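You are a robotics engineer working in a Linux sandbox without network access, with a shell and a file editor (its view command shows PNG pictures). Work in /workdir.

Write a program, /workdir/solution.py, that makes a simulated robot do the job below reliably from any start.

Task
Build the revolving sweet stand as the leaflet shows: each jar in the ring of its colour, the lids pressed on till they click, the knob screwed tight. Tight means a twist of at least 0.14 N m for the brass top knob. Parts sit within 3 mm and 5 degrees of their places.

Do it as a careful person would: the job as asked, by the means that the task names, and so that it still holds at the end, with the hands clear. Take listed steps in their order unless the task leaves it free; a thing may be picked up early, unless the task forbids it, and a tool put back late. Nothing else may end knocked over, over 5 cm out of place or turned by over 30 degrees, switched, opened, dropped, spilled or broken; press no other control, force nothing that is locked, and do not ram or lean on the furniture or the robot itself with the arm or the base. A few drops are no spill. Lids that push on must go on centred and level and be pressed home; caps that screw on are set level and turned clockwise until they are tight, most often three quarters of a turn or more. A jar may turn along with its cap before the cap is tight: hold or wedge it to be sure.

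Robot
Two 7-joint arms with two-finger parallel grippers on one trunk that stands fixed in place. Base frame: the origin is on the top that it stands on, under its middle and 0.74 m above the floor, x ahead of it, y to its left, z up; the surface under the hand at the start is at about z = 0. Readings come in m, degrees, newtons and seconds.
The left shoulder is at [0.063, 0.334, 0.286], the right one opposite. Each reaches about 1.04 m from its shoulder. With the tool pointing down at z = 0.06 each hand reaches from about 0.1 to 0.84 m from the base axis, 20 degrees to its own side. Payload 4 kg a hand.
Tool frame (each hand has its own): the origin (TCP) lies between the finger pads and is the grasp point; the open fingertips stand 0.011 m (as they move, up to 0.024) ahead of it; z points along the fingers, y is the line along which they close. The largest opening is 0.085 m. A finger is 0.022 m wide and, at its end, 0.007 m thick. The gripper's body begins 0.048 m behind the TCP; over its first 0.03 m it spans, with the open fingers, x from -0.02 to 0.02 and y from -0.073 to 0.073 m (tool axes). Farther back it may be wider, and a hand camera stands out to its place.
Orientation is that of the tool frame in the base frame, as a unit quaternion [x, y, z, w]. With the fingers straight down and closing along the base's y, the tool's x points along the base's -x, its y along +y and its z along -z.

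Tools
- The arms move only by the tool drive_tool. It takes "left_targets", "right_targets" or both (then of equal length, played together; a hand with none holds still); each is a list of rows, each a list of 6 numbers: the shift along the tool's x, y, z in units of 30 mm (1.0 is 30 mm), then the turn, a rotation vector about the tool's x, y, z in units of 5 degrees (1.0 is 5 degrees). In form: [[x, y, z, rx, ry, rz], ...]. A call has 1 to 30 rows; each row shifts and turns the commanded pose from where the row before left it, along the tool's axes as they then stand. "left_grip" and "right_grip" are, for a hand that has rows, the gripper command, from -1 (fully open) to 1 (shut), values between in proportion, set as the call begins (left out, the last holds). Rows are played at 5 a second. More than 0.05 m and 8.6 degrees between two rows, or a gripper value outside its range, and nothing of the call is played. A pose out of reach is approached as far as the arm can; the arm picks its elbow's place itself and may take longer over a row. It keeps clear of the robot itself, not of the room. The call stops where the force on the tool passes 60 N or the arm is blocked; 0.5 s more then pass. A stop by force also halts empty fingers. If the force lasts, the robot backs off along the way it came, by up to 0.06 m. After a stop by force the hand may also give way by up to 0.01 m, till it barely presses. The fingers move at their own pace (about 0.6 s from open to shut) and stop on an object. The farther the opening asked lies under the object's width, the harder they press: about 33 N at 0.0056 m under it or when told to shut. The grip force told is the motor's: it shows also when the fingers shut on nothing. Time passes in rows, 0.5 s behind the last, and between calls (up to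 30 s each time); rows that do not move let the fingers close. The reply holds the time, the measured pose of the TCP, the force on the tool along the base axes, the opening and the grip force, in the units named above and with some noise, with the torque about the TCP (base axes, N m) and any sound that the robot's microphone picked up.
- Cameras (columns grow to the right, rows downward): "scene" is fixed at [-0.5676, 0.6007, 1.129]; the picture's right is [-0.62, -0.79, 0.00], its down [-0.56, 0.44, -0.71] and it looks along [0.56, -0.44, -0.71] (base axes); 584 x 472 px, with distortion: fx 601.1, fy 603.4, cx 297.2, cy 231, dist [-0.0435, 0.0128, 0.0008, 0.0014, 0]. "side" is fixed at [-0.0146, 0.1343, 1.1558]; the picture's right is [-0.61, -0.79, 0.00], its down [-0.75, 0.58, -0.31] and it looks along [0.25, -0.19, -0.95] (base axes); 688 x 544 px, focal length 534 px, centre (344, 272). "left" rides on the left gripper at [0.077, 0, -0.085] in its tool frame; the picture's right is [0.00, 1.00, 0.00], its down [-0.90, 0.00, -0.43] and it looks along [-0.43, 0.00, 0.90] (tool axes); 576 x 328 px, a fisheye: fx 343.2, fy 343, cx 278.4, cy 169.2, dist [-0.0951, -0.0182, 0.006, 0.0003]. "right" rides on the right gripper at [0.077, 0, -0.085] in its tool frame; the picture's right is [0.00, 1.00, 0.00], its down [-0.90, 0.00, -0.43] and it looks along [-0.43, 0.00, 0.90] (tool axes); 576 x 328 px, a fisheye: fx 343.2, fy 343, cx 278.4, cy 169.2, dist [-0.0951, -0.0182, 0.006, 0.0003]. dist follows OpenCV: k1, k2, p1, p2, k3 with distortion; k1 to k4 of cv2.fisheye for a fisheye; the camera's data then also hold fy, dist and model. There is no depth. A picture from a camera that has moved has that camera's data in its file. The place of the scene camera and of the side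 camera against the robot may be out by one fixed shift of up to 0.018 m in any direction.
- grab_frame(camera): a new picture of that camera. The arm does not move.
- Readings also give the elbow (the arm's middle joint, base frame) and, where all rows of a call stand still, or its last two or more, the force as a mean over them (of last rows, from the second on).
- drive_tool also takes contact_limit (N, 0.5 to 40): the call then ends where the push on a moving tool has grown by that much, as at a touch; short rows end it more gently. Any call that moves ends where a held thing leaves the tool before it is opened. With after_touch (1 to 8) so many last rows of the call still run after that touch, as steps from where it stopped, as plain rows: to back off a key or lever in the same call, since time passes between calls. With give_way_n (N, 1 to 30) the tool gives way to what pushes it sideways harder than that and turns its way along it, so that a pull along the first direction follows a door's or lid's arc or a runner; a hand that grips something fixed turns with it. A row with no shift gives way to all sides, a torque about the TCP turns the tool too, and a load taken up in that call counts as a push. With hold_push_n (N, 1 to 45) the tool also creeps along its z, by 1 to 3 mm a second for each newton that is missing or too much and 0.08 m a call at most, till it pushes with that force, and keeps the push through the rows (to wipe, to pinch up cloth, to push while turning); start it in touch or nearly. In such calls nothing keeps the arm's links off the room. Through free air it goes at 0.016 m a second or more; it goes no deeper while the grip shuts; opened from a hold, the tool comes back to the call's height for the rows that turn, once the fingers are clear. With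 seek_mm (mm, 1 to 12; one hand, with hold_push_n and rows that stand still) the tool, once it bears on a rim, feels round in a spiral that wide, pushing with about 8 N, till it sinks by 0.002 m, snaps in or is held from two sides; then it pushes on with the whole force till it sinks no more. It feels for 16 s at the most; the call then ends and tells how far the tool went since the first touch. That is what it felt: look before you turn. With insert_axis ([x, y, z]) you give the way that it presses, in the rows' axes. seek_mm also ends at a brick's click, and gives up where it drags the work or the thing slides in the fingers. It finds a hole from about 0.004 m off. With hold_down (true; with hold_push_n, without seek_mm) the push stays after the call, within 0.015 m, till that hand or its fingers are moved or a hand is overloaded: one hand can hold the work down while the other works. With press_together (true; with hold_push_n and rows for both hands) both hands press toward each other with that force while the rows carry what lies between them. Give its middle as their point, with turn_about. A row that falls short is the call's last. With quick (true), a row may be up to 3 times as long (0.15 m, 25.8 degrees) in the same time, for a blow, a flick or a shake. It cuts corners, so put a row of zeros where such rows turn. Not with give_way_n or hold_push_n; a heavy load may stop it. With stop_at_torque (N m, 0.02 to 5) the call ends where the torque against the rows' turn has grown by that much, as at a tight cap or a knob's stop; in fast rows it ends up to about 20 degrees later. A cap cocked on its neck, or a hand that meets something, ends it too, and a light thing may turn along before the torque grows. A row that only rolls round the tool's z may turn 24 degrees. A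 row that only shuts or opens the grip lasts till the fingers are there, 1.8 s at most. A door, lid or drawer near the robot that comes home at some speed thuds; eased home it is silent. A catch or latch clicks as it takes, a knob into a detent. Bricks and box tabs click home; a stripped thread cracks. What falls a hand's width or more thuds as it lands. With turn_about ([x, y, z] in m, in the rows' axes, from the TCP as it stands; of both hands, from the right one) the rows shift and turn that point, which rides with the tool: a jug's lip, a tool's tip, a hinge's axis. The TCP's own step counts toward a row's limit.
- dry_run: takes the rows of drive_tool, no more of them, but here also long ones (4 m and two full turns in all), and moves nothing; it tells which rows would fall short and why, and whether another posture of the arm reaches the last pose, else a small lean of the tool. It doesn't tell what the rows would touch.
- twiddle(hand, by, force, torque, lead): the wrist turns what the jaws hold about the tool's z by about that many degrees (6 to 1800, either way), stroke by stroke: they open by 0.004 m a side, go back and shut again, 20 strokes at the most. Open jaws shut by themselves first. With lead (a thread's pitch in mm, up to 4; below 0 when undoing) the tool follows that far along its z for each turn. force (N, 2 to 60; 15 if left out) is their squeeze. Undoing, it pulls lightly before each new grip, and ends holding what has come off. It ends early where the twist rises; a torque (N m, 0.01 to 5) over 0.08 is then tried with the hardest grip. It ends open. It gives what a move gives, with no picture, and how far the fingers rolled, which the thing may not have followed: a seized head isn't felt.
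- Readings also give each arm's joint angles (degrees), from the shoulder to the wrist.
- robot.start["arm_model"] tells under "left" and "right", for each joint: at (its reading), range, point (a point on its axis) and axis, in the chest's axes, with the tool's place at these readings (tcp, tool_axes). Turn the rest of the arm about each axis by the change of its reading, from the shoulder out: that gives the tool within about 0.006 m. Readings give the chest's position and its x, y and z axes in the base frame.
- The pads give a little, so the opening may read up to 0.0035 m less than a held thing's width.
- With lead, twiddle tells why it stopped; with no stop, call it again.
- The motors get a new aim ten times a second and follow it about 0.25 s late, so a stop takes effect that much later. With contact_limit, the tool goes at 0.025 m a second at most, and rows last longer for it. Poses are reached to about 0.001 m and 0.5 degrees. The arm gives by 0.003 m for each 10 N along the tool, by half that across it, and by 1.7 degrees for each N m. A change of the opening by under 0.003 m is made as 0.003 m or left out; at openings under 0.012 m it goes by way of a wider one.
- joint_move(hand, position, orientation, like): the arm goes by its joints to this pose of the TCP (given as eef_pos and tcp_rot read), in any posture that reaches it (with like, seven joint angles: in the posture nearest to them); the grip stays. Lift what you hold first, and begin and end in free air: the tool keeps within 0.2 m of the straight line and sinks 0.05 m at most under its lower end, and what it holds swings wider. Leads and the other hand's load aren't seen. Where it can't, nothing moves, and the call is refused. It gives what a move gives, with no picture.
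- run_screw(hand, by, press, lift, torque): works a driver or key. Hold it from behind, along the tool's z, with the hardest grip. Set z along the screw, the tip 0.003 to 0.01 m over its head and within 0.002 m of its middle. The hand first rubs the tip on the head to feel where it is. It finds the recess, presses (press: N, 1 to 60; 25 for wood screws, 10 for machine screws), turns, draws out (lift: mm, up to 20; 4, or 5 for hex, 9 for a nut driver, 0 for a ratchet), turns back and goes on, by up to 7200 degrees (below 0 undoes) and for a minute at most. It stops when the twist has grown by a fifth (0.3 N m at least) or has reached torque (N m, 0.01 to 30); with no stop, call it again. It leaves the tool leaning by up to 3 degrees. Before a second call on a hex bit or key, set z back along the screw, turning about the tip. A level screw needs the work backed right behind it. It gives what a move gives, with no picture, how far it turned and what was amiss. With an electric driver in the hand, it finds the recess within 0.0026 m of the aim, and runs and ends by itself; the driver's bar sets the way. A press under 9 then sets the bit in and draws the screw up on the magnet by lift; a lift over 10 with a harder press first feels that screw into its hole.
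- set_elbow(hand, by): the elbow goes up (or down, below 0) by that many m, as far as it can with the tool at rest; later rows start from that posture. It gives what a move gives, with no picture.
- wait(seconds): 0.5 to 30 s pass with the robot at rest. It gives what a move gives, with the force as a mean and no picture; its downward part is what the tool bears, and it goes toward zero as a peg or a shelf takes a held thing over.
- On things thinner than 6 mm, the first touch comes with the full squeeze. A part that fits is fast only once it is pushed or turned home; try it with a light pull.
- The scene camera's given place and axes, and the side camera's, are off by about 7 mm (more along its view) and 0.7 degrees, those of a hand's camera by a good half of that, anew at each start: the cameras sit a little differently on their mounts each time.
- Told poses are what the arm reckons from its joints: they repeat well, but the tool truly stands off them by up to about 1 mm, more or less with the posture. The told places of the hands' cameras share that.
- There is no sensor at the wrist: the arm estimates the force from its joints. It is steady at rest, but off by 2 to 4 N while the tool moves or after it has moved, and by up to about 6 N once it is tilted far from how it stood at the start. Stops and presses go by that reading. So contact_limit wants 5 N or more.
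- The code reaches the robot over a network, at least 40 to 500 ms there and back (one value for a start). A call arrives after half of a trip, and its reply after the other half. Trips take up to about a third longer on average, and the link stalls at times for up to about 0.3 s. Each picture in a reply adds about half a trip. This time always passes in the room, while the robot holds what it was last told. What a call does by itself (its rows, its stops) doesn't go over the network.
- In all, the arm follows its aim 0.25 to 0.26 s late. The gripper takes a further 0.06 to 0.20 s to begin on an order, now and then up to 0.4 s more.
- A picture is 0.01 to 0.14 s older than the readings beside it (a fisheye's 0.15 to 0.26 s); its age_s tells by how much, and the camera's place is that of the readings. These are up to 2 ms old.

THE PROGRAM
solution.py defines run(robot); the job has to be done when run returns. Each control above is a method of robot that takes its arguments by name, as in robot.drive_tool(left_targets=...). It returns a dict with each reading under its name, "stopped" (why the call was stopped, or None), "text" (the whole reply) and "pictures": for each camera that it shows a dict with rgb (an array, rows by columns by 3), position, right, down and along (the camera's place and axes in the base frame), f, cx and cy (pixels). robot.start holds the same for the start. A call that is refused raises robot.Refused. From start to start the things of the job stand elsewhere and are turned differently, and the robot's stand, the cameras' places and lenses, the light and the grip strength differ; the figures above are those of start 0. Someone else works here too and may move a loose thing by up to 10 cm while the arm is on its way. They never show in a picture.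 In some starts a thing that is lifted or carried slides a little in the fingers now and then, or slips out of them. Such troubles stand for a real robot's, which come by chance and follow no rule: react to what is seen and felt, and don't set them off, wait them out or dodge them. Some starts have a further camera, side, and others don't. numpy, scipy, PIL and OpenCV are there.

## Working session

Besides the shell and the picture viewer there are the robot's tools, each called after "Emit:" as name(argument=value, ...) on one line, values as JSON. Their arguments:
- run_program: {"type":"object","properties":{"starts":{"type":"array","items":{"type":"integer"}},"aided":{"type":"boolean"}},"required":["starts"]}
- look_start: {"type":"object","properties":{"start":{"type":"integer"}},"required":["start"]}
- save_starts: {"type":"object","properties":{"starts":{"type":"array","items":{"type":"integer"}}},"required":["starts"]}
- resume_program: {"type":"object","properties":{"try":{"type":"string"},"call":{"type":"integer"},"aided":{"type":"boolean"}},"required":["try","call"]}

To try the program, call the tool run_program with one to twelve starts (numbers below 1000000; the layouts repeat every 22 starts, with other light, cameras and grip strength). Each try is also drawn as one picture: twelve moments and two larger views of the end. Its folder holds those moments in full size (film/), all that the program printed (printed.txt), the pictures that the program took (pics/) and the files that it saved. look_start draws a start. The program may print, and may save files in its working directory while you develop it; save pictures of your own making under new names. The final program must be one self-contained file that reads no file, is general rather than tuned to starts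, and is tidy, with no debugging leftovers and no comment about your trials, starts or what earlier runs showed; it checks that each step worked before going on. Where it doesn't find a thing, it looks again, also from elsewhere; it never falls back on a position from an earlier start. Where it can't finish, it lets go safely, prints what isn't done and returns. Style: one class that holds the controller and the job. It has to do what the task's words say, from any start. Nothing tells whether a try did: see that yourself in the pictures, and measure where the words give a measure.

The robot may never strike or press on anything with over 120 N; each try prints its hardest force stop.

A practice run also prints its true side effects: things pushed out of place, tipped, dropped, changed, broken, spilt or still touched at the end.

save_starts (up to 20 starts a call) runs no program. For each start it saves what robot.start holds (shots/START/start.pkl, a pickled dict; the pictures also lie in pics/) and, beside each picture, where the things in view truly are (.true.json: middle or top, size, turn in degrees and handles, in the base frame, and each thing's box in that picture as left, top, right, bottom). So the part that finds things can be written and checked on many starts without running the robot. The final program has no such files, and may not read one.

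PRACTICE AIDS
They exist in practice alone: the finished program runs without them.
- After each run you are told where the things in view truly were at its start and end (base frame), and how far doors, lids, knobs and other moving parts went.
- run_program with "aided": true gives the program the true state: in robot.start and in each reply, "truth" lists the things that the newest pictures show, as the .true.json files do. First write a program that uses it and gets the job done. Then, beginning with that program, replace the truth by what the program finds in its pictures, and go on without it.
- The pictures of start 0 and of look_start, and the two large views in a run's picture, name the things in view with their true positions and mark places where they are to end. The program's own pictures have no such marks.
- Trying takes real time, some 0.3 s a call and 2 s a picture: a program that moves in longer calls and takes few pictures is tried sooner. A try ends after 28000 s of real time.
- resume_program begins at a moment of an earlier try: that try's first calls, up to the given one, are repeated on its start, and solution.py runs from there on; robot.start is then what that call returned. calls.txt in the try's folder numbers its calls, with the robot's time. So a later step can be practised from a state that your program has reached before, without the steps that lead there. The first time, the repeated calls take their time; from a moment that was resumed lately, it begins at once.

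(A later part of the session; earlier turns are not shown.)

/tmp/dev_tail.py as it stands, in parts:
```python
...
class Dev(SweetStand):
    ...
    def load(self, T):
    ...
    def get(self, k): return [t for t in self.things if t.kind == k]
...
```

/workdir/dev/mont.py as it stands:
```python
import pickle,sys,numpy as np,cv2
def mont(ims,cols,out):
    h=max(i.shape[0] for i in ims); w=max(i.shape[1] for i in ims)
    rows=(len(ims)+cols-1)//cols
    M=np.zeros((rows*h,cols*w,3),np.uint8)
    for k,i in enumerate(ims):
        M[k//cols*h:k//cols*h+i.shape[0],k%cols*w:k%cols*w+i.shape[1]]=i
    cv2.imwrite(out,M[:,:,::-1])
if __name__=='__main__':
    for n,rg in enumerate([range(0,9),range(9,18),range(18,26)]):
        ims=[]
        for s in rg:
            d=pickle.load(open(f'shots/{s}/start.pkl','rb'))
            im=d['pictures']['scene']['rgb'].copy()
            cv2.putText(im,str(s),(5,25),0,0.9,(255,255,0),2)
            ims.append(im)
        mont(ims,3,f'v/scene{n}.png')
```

```bash
cd /workdir && cat > dev/t.py <<'EOF'
import pickle,numpy as np,cv2,sys
from mont import mont
L=pickle.load(open('runs/009_start12/log.pkl','rb'))
last=None
for i,(c,a,s) in enumerate(L):
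    T=[(t['name'][:6],t['centre'],t['yaw'],t['tilt']) for t in s['truth'] if 'board' in t['name'] or 'knob' in t['name']]
    if T!=last and i<115: print(i,c,T,[l for l in s['text'].split('\n') if 'heard' in l])
    last=T
ims=[]
for n in (12,14,21):
  L=pickle.load(open(f'runs/009_start{n}/log.pkl','rb'))
  ims+=[list(s['pictures'].values())[0]['rgb'] for c,a,s in L if c=='grab_frame' and 'knob' in s.get('tag','')][:3]
mont(ims,3,'v/a.png')
EOF
python3 dev/t.py
```

```text
0 start [('brass ', [0.393, 0.3, 0.021], 95.0, 0), ('peg bo', [0.31, 0.29, 0.023], -90.0, 0)] []
10 joint_move [('brass ', [0.393, 0.3, 0.021], 95.0, 0)] []
21 joint_move [('brass ', [0.393, 0.3, 0.021], 95.0, 0), ('peg bo', [0.31, 0.29, 0.023], -90.0, 0)] []
39 joint_move [('brass ', [0.393, 0.3, 0.021], 95.0, 0)] []
41 joint_move [('brass ', [0.393, 0.3, 0.021], 95.0, 0), ('peg bo', [0.31, 0.29, 0.023], -90.0, 0)] []
47 joint_move [('brass ', [0.393, 0.3, 0.021], 95.0, 0)] []
49 joint_move [('brass ', [0.393, 0.3, 0.021], 95.0, 0), ('peg bo', [0.31, 0.29, 0.023], -90.0, 0)] []
66 joint_move [('brass ', [0.393, 0.3, 0.021], 95.0, 0)] []
68 joint_move [('brass ', [0.393, 0.3, 0.021], 95.0, 0), ('peg bo', [0.31, 0.29, 0.023], -90.0, 0)] []
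90 drive_tool [('brass ', [0.397, 0.3, 0.021], 97.0, 1), ('peg bo', [0.316, 0.29, 0.023], -90.0, 0)] []
92 drive_tool [('brass ', [0.397, 0.301, 0.211], 97.0, 1), ('peg bo', [0.316, 0.291, 0.211], -90.0, 1)] []
93 drive_tool [('brass ', [0.146, 0.126, 0.211], 56.0, 1), ('peg bo', [0.069, 0.086, 0.121], -19.0, 36)] []
94 grab_frame [('brass ', [0.146, 0.126, 0.211], 56.0, 1), ('peg bo', [0.076, 0.114, 0.072], -2.0, 1)] []
95 drive_tool [('brass ', [0.15, 0.126, 0.193], 56.0, 0), ('peg bo', [0.076, 0.114, 0.072], -2.0, 1)] []
96 drive_tool [('brass ', [0.149, 0.129, 0.189], 46.0, 0), ('peg bo', [0.076, 0.114, 0.072], -2.0, 1)] []
97 twiddle [('brass ', [0.149, 0.129, 0.187], 45.0, 0), ('peg bo', [0.076, 0.114, 0.072], -2.0, 1)] []
98 twiddle [('brass ', [0.149, 0.129, 0.186], 46.0, 0), ('peg bo', [0.076, 0.113, 0.072], -1.0, 1)] []
99 twiddle [('brass ', [0.149, 0.129, 0.185], 45.0, 0), ('peg bo', [0.077, 0.113, 0.072], -1.0, 1)] []
100 twiddle [('brass ', [0.149, 0.129, 0.184], 45.0, 0), ('peg bo', [0.077, 0.113, 0.072], -1.0, 1)] []
101 twiddle [('brass ', [0.149, 0.129, 0.182], 44.0, 0), ('peg bo', [0.077, 0.113, 0.072], -1.0, 1)] []
102 twiddle [('brass ', [0.149, 0.129, 0.181], 59.0, 0), ('peg bo', [0.076, 0.114, 0.072], -2.0, 1)] []
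104 drive_tool [('brass ', [0.149, 0.129, 0.181], 58.0, 0), ('peg bo', [0.077, 0.114, 0.073], -2.0, 1)] []
105 drive_tool [('brass ', [0.149, 0.129, 0.181], 58.0, 0), ('peg bo', [0.077, 0.115, 0.073], -2.0, 1)] []
106 drive_tool [('brass ', [0.149, 0.129, 0.181], 58.0, 0), ('peg bo', [0.076, 0.115, 0.072], -2.0, 1)] []
```

View /workdir/v/a.png

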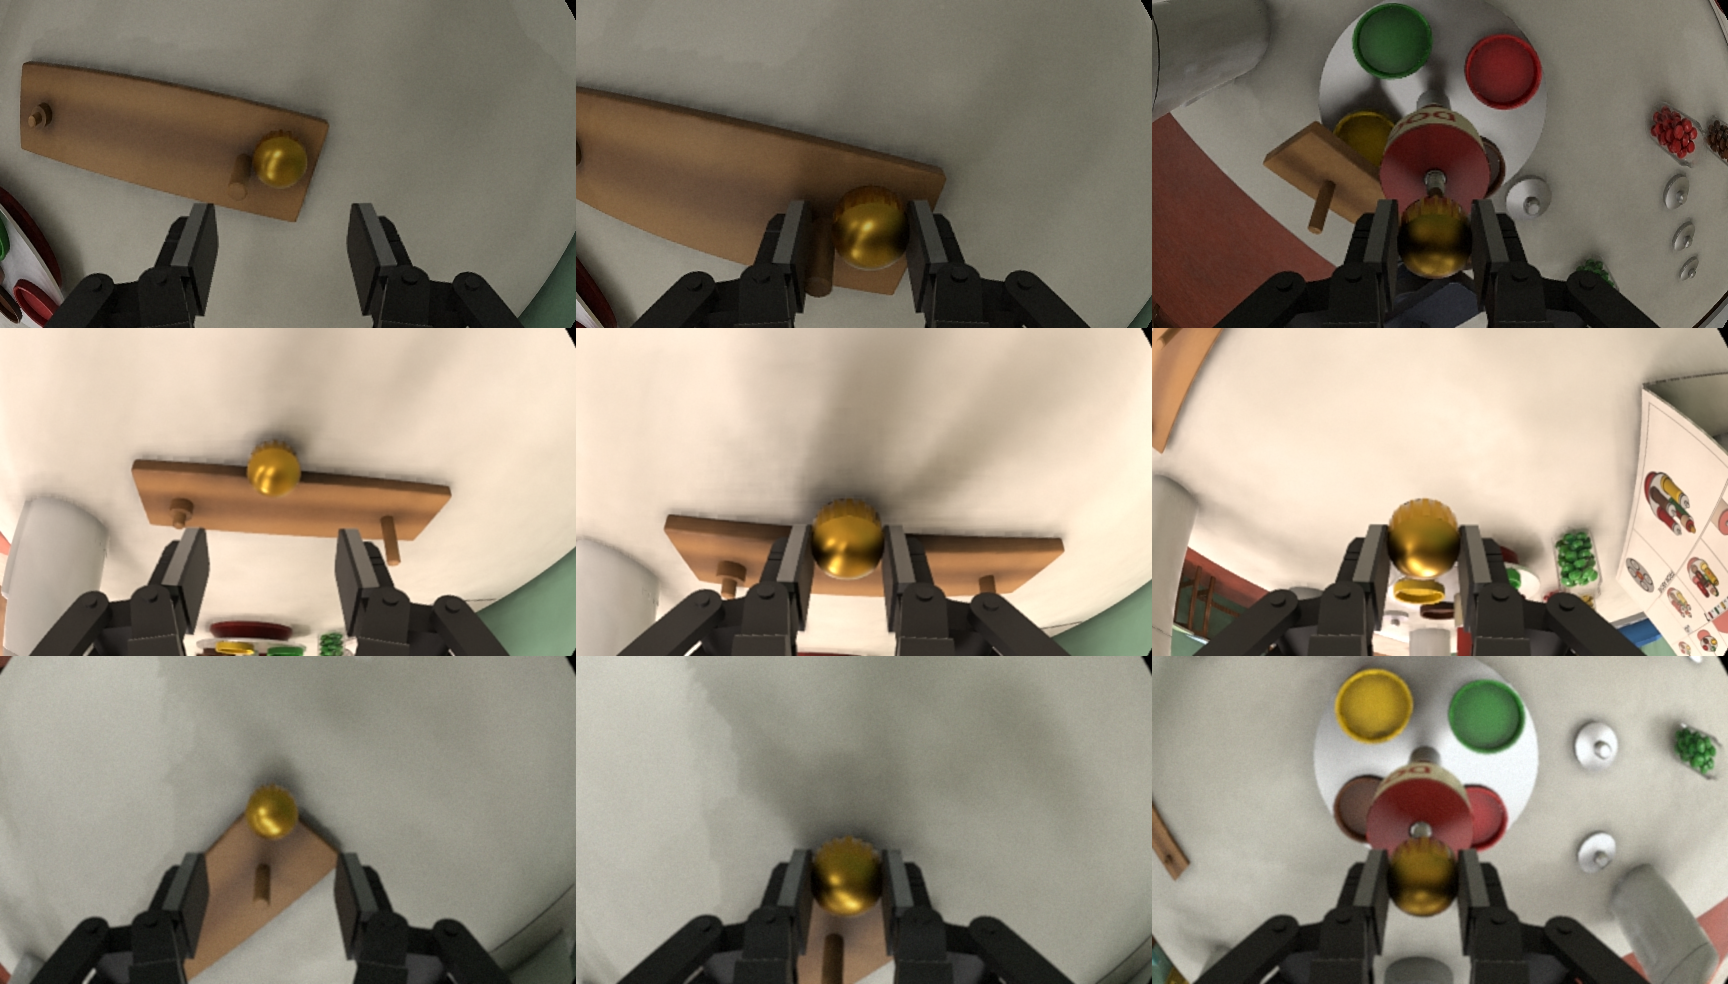

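```bash
cd /workdir && ls -la . src dev runs && wc -l src/* dev/*
```

```text
.:
total 84
drwxr-xr-x  9 agent agent  4096 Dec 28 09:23 .
drwxr-xr-x 22 root  root   4096 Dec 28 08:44 ..
drwxr-xr-x  2 agent agent  4096 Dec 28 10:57 dev
drwxr-xr-x  2 agent agent  4096 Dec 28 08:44 pics
drwxr-xr-x 23 agent agent  4096 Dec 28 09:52 runs
drwxr-xr-x 28 agent agent  4096 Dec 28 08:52 shots
-rw-r--r--  1 agent agent 42558 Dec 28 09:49 solution.py
drwxr-xr-x  2 agent agent  4096 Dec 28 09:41 src
drwxr-xr-x  3 agent agent  4096 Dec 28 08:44 start0
drwxr-xr-x  2 agent agent  4096 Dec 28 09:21 v

dev:
total 164
drwxr-xr-x 2 agent agent  4096 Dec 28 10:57 .
drwxr-xr-x 9 agent agent  4096 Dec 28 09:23 ..
-rw-r--r-- 1 agent agent  5410 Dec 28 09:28 aid1.py
-rw-r--r-- 1 agent agent  3053 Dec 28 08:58 base0.py
-rwxr-xr-x 1 agent agent   167 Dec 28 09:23 build.sh
-rw-r--r-- 1 agent agent  1935 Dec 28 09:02 cam0.py
-rw-r--r-- 1 agent agent  5160 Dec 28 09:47 devbase.py
-rw-r--r-- 1 agent agent  1965 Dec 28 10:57 events.py
-rw-r--r-- 1 agent agent  2376 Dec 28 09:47 fake.py
-rw-r--r-- 1 agent agent  1940 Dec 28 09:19 fit0.py
-rw-r--r-- 1 agent agent 10586 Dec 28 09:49 go_full.py
-rw-r--r-- 1 agent agent   959 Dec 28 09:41 go_survey.py
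-rw-r--r-- 1 agent agent   686 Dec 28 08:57 kin0.py
-rw-r--r-- 1 agent agent   504 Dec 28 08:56 m.py
-rw-r--r-- 1 agent agent   176 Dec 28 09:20 m13.npy
-rwxr-xr-x 1 agent agent   235 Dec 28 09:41 mk.sh
-rw-r--r-- 1 agent agent   705 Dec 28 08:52 mont.py
-rw-r--r-- 1 agent agent  2696 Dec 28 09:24 offplan.py
-rw-r--r-- 1 agent agent  1416 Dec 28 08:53 plan.py
-rwxr-xr-x 1 agent agent   249 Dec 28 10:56 pp.sh
-rw-r--r-- 1 agent agent  1008 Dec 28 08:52 summ.py
-rw-r--r-- 1 agent agent 41644 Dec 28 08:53 summ.txt
-rw-r--r-- 1 agent agent   596 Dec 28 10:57 t.py
-rw-r--r-- 1 agent agent   628 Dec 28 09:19 t2.py
-rw-r--r-- 1 agent agent  3380 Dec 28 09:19 t3.py
-rw-r--r-- 1 agent agent   947 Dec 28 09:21 t4.py
-rw-r--r-- 1 agent agent   246 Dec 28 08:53 truth.py

runs:
total 92
drwxr-xr-x 23 agent agent 4096 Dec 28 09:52 .
drwxr-xr-x  9 agent agent 4096 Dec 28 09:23 ..
drwxr-xr-x  4 agent agent 4096 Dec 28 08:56 003_start0
drwxr-xr-x  4 agent agent 4096 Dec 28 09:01 004_start13
drwxr-xr-x  4 agent agent 4096 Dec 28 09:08 005_start13
drwxr-xr-x  4 agent agent 4096 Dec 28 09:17 006_start13
drwxr-xr-x  4 agent agent 4096 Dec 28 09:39 007_start13
drwxr-xr-x  4 agent agent 4096 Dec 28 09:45 008_start0
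drwxr-xr-x  4 agent agent 4096 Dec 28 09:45 008_start12
drwxr-xr-x  4 agent agent 4096 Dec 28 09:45 008_start21
drwxr-xr-x  4 agent agent 4096 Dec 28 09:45 008_start5
drwxr-xr-x  4 agent agent 4096 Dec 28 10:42 009_start0
drwxr-xr-x  4 agent agent 4096 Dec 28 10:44 009_start1
drwxr-xr-x  4 agent agent 4096 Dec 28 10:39 009_start11
drwxr-xr-x  4 agent agent 4096 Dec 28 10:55 009_start12
drwxr-xr-x  4 agent agent 4096 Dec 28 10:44 009_start14
drwxr-xr-x  4 agent agent 4096 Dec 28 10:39 009_start2
drwxr-xr-x  4 agent agent 4096 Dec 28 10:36 009_start21
drwxr-xr-x  4 agent agent 4096 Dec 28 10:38 009_start4
drwxr-xr-x  4 agent agent 4096 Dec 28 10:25 009_start5
drwxr-xr-x  4 agent agent 4096 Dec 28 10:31 009_start6
drwxr-xr-x  4 agent agent 4096 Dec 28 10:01 009_start7
drwxr-xr-x  4 agent agent 4096 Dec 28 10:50 009_start8

src:
total 44
drwxr-xr-x 2 agent agent 4096 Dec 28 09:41 .
drwxr-xr-x 9 agent agent 4096 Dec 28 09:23 ..
-rw-r--r-- 1 agent agent 2610 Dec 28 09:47 a_head.py
-rw-r--r-- 1 agent agent 9987 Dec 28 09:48 b_kin.py
-rw-r--r-- 1 agent agent 8544 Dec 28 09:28 c_plan.py
-rw-r--r-- 1 agent agent 5677 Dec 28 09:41 m_class.py
    49 src/a_head.py
   193 src/b_kin.py
   148 src/c_plan.py
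   115 src/m_class.py
    99 dev/aid1.py
    56 dev/base0.py
     3 dev/build.sh
    27 dev/cam0.py
    93 dev/devbase.py
    19 dev/events.py
    31 dev/fake.py
    31 dev/fit0.py
   165 dev/go_full.py
    14 dev/go_survey.py
    13 dev/kin0.py
    13 dev/m.py
     1 dev/m13.npy
     7 dev/mk.sh
    17 dev/mont.py
    47 dev/offplan.py
    28 dev/plan.py
     3 dev/pp.sh
    17 dev/summ.py
   505 dev/summ.txt
    13 dev/t.py
     8 dev/t2.py
    45 dev/t3.py
    15 dev/t4.py
     7 dev/truth.py
  1782 total
```

```bash
cd /workdir && cat src/a_head.py src/b_kin.py
```

```text
"""Builds the revolving sweet stand in the leaflet's order: washer, turntable, sign, knob, jars, lids.

Lengths are in metres and angles in radians, in the base frame unless a comment says otherwise.
"""
import itertools
from types import SimpleNamespace as Record

import cv2
import numpy as np
from scipy import ndimage
from scipy.optimize import least_squares
from scipy.spatial.transform import Rotation, Slerp

HANDS = ("left", "right")
COLOURS = ("red", "green", "yellow", "brown")  # the rings, anticlockwise from above
UP = np.array([0.0, 0.0, 1.0])
DEG = np.pi / 180

SEATS = {"washer": 0.030, "turntable": 0.034, "sign": 0.084, "knob": 0.170}  # heights on the spindle
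SPINDLE_TOP = 0.182
RING_CIRCLE, RING_RADIUS, RING_FLOOR, RING_TOP = 0.064, 0.031, 0.006, 0.016
BOARD_TOP, PEG_SPAN = 0.010, 0.150

# body: upright cylinders (radius, from, to) over the part's underside. width: where it is gripped,
# at the height hold, with the pads reaching depth below that. tilts: leans of the tool, in degrees;
# the washer and the turntable need a lean at which the spindle passes beside the hand.
PARTS = {
    "foot": Record(body=[(0.075, 0, 0.012), (0.05, 0, 0.024), (0.025, 0, 0.030), (0.005, 0, SPINDLE_TOP)]),
    "washer": Record(body=[(0.016, 0, 0.004)], width=0.031, hold=0.002, depth=0.0075, tilts=(40, -52)),
    "turntable": Record(body=[(0.098, 0, RING_TOP), (0.014, 0, 0.050)], width=0.028, hold=0.038, depth=0.018,
                        tilts=(40, -52)),
    "sign": Record(body=[(0.011, 0, 0.056), (0.027, 0.056, 0.085)], width=0.053, hold=0.072, depth=0.016,
                   tilts=(0, 15, -15, 30, -30, 45, -45, -58)),
    "knob": Record(body=[(0.014, 0, 0.022)], width=0.028, hold=0.010, depth=0.007,
                   tilts=(0, 15, -15, 30, -30, -45, -58)),
    "jar": Record(body=[(0.027, 0, 0.068), (0.023, 0, 0.082)], width=0.053, hold=0.055, depth=0.018,
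                  tilts=(0, 15, -15, 30, -30, 45, -45, -58)),
    "lid": Record(body=[(0.026, 0, 0.011), (0.009, 0, 0.028)], width=0.017, hold=0.022, depth=0.007,
                  tilts=(0, 15, -15, 30, -30, -45, -58)),
}

# The trunk as upright cylinders (x, y, radius, from, to): its base, bracket, pole and head.
TRUNK = ([(0, 0, 0.053, 0, 0.09)] + [(x, 0, 0.04, 0.09, 0.135) for x in (-0.075, -0.02, 0.04)]
         + [(-0.266 * (z - 0.07), 0, 0.034, z, z + 0.1) for z in np.arange(0.12, 0.7, 0.1)]
         + [(-0.15, 0, 0.11, 0.75, 0.92)])
PARKED = np.array([0, -10, 0, 65, 0, 100, 0]) * DEG
LEG = np.array([45, 30, 45, 35, 70, 50, 200]) * DEG  # the most that the joints turn in one joint_move
FULL_OPENING = 0.085


# ---------------------------------------------------------------- arms and clearances

def unit(vectors):
    return vectors / np.maximum(np.linalg.norm(vectors, axis=-1, keepdims=True), 1e-12)


def wrap(angle):
    return (angle + np.pi) % (2 * np.pi) - np.pi


def level(angle):
    """Level unit vectors that point at these angles."""
    return np.stack([np.cos(angle), np.sin(angle), np.zeros(np.shape(angle))], -1)


def tool_axes(heading, tilt):
    """Axes of a tool that points down, swung by tilt toward heading. With tilt > 0 the camera is underneath."""
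    heading, tilt = np.broadcast_arrays(heading, tilt)
    ahead, cos, sin = level(heading), np.cos(tilt)[..., None], np.sin(tilt)[..., None]
    return np.stack([-cos * ahead - sin * UP, np.cross(UP, ahead), sin * ahead - cos * UP], -1)


def make_arm(model, chest):
    arm = Record(at=np.array(model["at"]) * DEG, range=np.array(model["range"]) * DEG,
                 point=np.array(model["point"]) + chest, axis=unit(np.array(model["axis"])),
                 tcp=np.array(model["tcp"]) + chest, tool=Rotation.from_matrix(np.array(model["tool_axes"]).T))
    arm.cross = [np.cross(np.eye(3), axis) for axis in arm.axis]
    points, axes, tcp, _ = forward(arm, np.zeros(7))
    arm.shoulder = np.append(points[0, :2], points[1, 2])
    arm.lengths = np.diff([points[1, 2], points[3, 2], points[5, 2], tcp[2]])
    arm.signs = np.sign(axes.sum(1))
    return arm


def forward(arm, joints):
    """Points and axes of the joints, the TCP and the tool's axes at these joint angles."""
    turn, shift, points, axes = np.zeros(joints.shape[:-1] + (3, 3)) + np.eye(3), 0, [], []
    for i, cross in enumerate(arm.cross):
        points.append(turn @ arm.point[i] + shift)
        axes.append(turn @ arm.axis[i])
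        angle = (joints[..., i] - arm.at[i])[..., None, None]
        turn = turn @ (np.eye(3) + np.sin(angle) * cross + (1 - np.cos(angle)) * (cross @ cross))
        shift = points[-1] - turn @ arm.point[i]
    return np.stack(points, -2), np.stack(axes, -2), turn @ arm.tcp + shift, turn @ arm.tool.as_matrix()


def postures(arm, tcp, axes, swivel, flip):
    """Joint angles for tool poses, with the elbow swung out by swivel and the wrist bent by flip (+1 or -1)."""
    def zyz(m, side):
        return [np.arctan2(side * m[..., 1, 2], side * m[..., 0, 2]), side * np.arccos(np.clip(m[..., 2, 2], -1, 1)),
                np.arctan2(side * m[..., 2, 1], -side * m[..., 2, 0])]

    upper, fore, hand = arm.lengths
    wrist = tcp - hand * axes[..., 2] - arm.shoulder
    span = np.clip(np.linalg.norm(wrist, axis=-1), upper - fore + 1e-3, upper + fore - 1e-4)
    along = unit(wrist)
    above = unit(UP - along[..., 2:] * along)
    out = np.cos(swivel)[..., None] * above + np.sin(swivel)[..., None] * np.cross(along, above)
    lift = np.arccos((upper ** 2 + span ** 2 - fore ** 2) / (2 * upper * span))[..., None]
    first = np.cos(lift) * along + np.sin(lift) * out
    second = unit(span[..., None] * along - upper * first)
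    hinge = unit(np.cross(first, second))
    frames = [np.stack([np.cross(hinge, link), hinge, link], -1) for link in (first, second)]
    side = np.where((first * along)[..., :2].sum(-1) < 0, -1, 1)
    angles = (zyz(frames[0], side) + [np.arccos((first * second).sum(-1))]
              + zyz(np.swapaxes(frames[1], -1, -2) @ (axes * [-1, -1, 1]), flip))
    return np.stack(angles, -1) * arm.signs


def follow(arm, joints, tcps, axes):
    """Joint angles along tool paths (path, step, ...), moved by least joint motion as the robot does it.

    Also gives each path's worst miss of a pose.
    """
    route, miss = [], 0
    for step in range(tcps.shape[1]):
        for _ in range(3):
            points, spins, tcp, tool = forward(arm, joints)
            error = np.concatenate([tcps[:, step] - tcp, np.cross(tool, axes[:, step], axis=1).sum(2) / 2], 1)
            rates = np.concatenate([np.cross(spins, tcp[:, None] - points), spins], 2)
            gram = np.swapaxes(rates, 1, 2) @ rates + 2e-4 * np.eye(6)
            joints = joints + np.clip(rates @ np.linalg.solve(gram, error[..., None]), -0.4, 0.4)[..., 0]
        route.append(joints)
        miss = np.maximum(miss, np.linalg.norm(error[:, :3], axis=1))
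    return np.stack(route, 1), miss


def joint_room(arm, joints):
    """Least angle to a joint's end. The elbow's folded end counts less, since reach near the base depends on it."""
    room = np.minimum(joints - arm.range[:, 0], (arm.range[:, 1] - joints) * [1, 1, 1, 2, 1, 1, 1])
    return room.min(-1)


def fingertip(opening):
    """How far the fingertips stand ahead of the TCP."""
    return np.sqrt(0.0575 ** 2 - (opening / 2 - 0.0057) ** 2) - 0.033


def grip_point(part, tilt):
    """The point of the tool, in its own axes, that holds the part when the tool leans by tilt."""
    sin = np.abs(np.sin(tilt))
    aside = np.clip(0.011 - part.depth / (2 * sin + 1e-9), 0, 0.011)
    back = (part.depth - (0.011 - aside) * sin) / np.cos(tilt)
    return np.stack([np.sign(tilt) * aside, 0 * aside, fingertip(part.width) - back], -1)


def hand_balls(opening):
    """Balls (x, y, z, radius) that cover a hand, in the tool's axes. The first eight are the pads."""
    half, tip, shut = opening / 2, fingertip(opening), FULL_OPENING - opening
    root, knuckle = np.array([half + 0.014, tip - 0.05]), np.array([0.058 - 0.1 * shut, 0.28 * shut - 0.087])
    sides = list(itertools.product((-1, 1), (-1, 1)))
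    balls = [(0.005 * i, j * (half + 0.006), tip - back, 0.007) for back in (0.006, 0.024) for i, j in sides]
    balls += [(0.007 * i, j * y, z, 0.014) for y, z in (root, (root + knuckle) / 2, knuckle) for i, j in sides]
    balls += [(0, y, z, 0.02) for y, z in ((-0.012, -0.069), (0.012, -0.069), (-0.025, -0.092), (0.025, -0.092))]
    balls += [(0, 0, -z, 0.041) for z in (0.13, 0.165, 0.205, 0.245)] + [(0, 0, -z, 0.052) for z in (0.28, 0.31)]
    balls += [(-0.045, y, z, 0.014) for y in (-0.008, 0.008) for z in (-0.094, -0.113)]
    balls += [(0.081, 0, -0.101, 0.021)] + [(0.06, y, -0.156, 0.021) for y in (-0.03, 0, 0.03)]
    return np.array(balls)


def carried_balls(part):
    """Balls that cover a part, about its grip point."""
    balls = []
    for radius, low, high in part.body:
        if radius > 0.04:
            balls += [(*(level(a) * (radius - 0.012) + UP * (low + high) / 2), 0.016) for a in np.arange(16) * np.pi / 8]
        else:
            rise = min(radius * 0.6, (high - low) / 2)
            balls += [(0, 0, z, radius * 1.1) for z in (low + rise, high - rise)]
    return np.array(balls) - [0, 0, part.hold, 0]


def placed(balls, tcp, axes):
    return tcp[..., None, :] + balls[:, :3] @ np.swapaxes(axes, -1, -2)


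def link_balls(points):
    """Centres of balls along the upper arm and the forearm."""
    shares = np.array([0.25, 0.5, 0.75, 1.0])[:, None]
    shoulder, elbow, wrist = (points[..., i, None, :] for i in (1, 3, 5))
    return np.concatenate([shoulder + shares * (elbow - shoulder), elbow + 0.8 * shares * (wrist - elbow)], -2)


def gaps(centres, radii, room, far=0.13):
    """Free distance from each ball to the cylinders, the wall and the leaflet of a room, up to far."""
    x, y, z = np.ascontiguousarray(np.moveaxis(centres, -1, 0), np.float32)
    gap = np.full(x.shape, far, np.float32)
    least, most = (f([x, y, z], axis=tuple(range(1, x.ndim + 1)), initial=i) for f, i in ((np.min, 9), (np.max, -9)))
    cx, cy, radius, low, high = room.cylinders.T
    apart = np.maximum(np.column_stack([cx - radius, cy - radius, low]) - most,
                       least - np.column_stack([cx + radius, cy + radius, high]))
    for cx, cy, radius, low, high in room.cylinders[apart.max(1) < far].tolist():
        aside, over = np.sqrt((x - cx) ** 2 + (y - cy) ** 2) - radius, np.maximum(low - z, z - high)
        outside = np.sqrt(np.maximum(aside, 0) ** 2 + np.maximum(over, 0) ** 2)
        gap = np.minimum(gap, outside + np.minimum(np.maximum(aside, over), 0))
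    for faces in room.solids:
        gap = np.minimum(gap, np.max([a * x + b * y + c * z + d for a, b, c, d in faces.tolist()], axis=0))
    return gap - radii


def hand_gap(balls, tcp, axes, room):
    """Least free distance round a hand. The pads may come down to the table, the rest may not."""
    centres = placed(balls, tcp, axes)
    return np.minimum(gaps(centres, balls[:, 3], room).min(-1), (centres[..., 2] - balls[:, 3])[..., 8:].min(-1))


def arm_gap(arm, joints, room):
    """Least free distance round an arm's links, and between its hand and its own upper arm."""
    points, _, tcp, axes = forward(arm, joints)
    links, hand = link_balls(points), hand_balls(FULL_OPENING)[8:]
    own = np.linalg.norm(placed(hand, tcp, axes)[..., None, :] - links[..., None, :3, :], axis=-1).min(-1) - hand[:, 3]
    links = links[..., 1:, :]
    return np.minimum(np.minimum(gaps(links, 0.05, room), links[..., 2] - 0.05).min(-1), own.min(-1) - 0.055)


def leaflet_faces(centre, facing):
    """The leaflet and its prop as the faces (normal, offset) of a wedge; facing is the way that its front looks."""
    front, side = level(facing), level(facing + np.pi / 2)
    normals = np.array([0.891 * front + 0.454 * UP, -0.98 * front + 0.2 * UP, side, -side, UP])
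    corners = centre + np.array([0.097 * front, -0.105 * front, 0.212 * side, -0.212 * side, 0.268 * UP])
    return np.column_stack([normals, -(normals * corners).sum(1)])


def swing(shoulder, start, end, steps):
    """Points from start to end that curve round the shoulder where the straight way would pass close to it."""
    shares = np.linspace(0, 1, steps + 1)[1:, None]
    points = start[..., None, :] + shares * (end - start)[..., None, :]
    ends = [np.linalg.norm((p - shoulder)[..., :2], axis=-1) for p in (start, end)]
    flat = (points - shoulder) * [1, 1, 0]
    short = np.minimum(np.minimum(*ends), 0.33)[..., None] - np.linalg.norm(flat, axis=-1)
    return points + unit(flat) * np.maximum(short, 0)[..., None]
```

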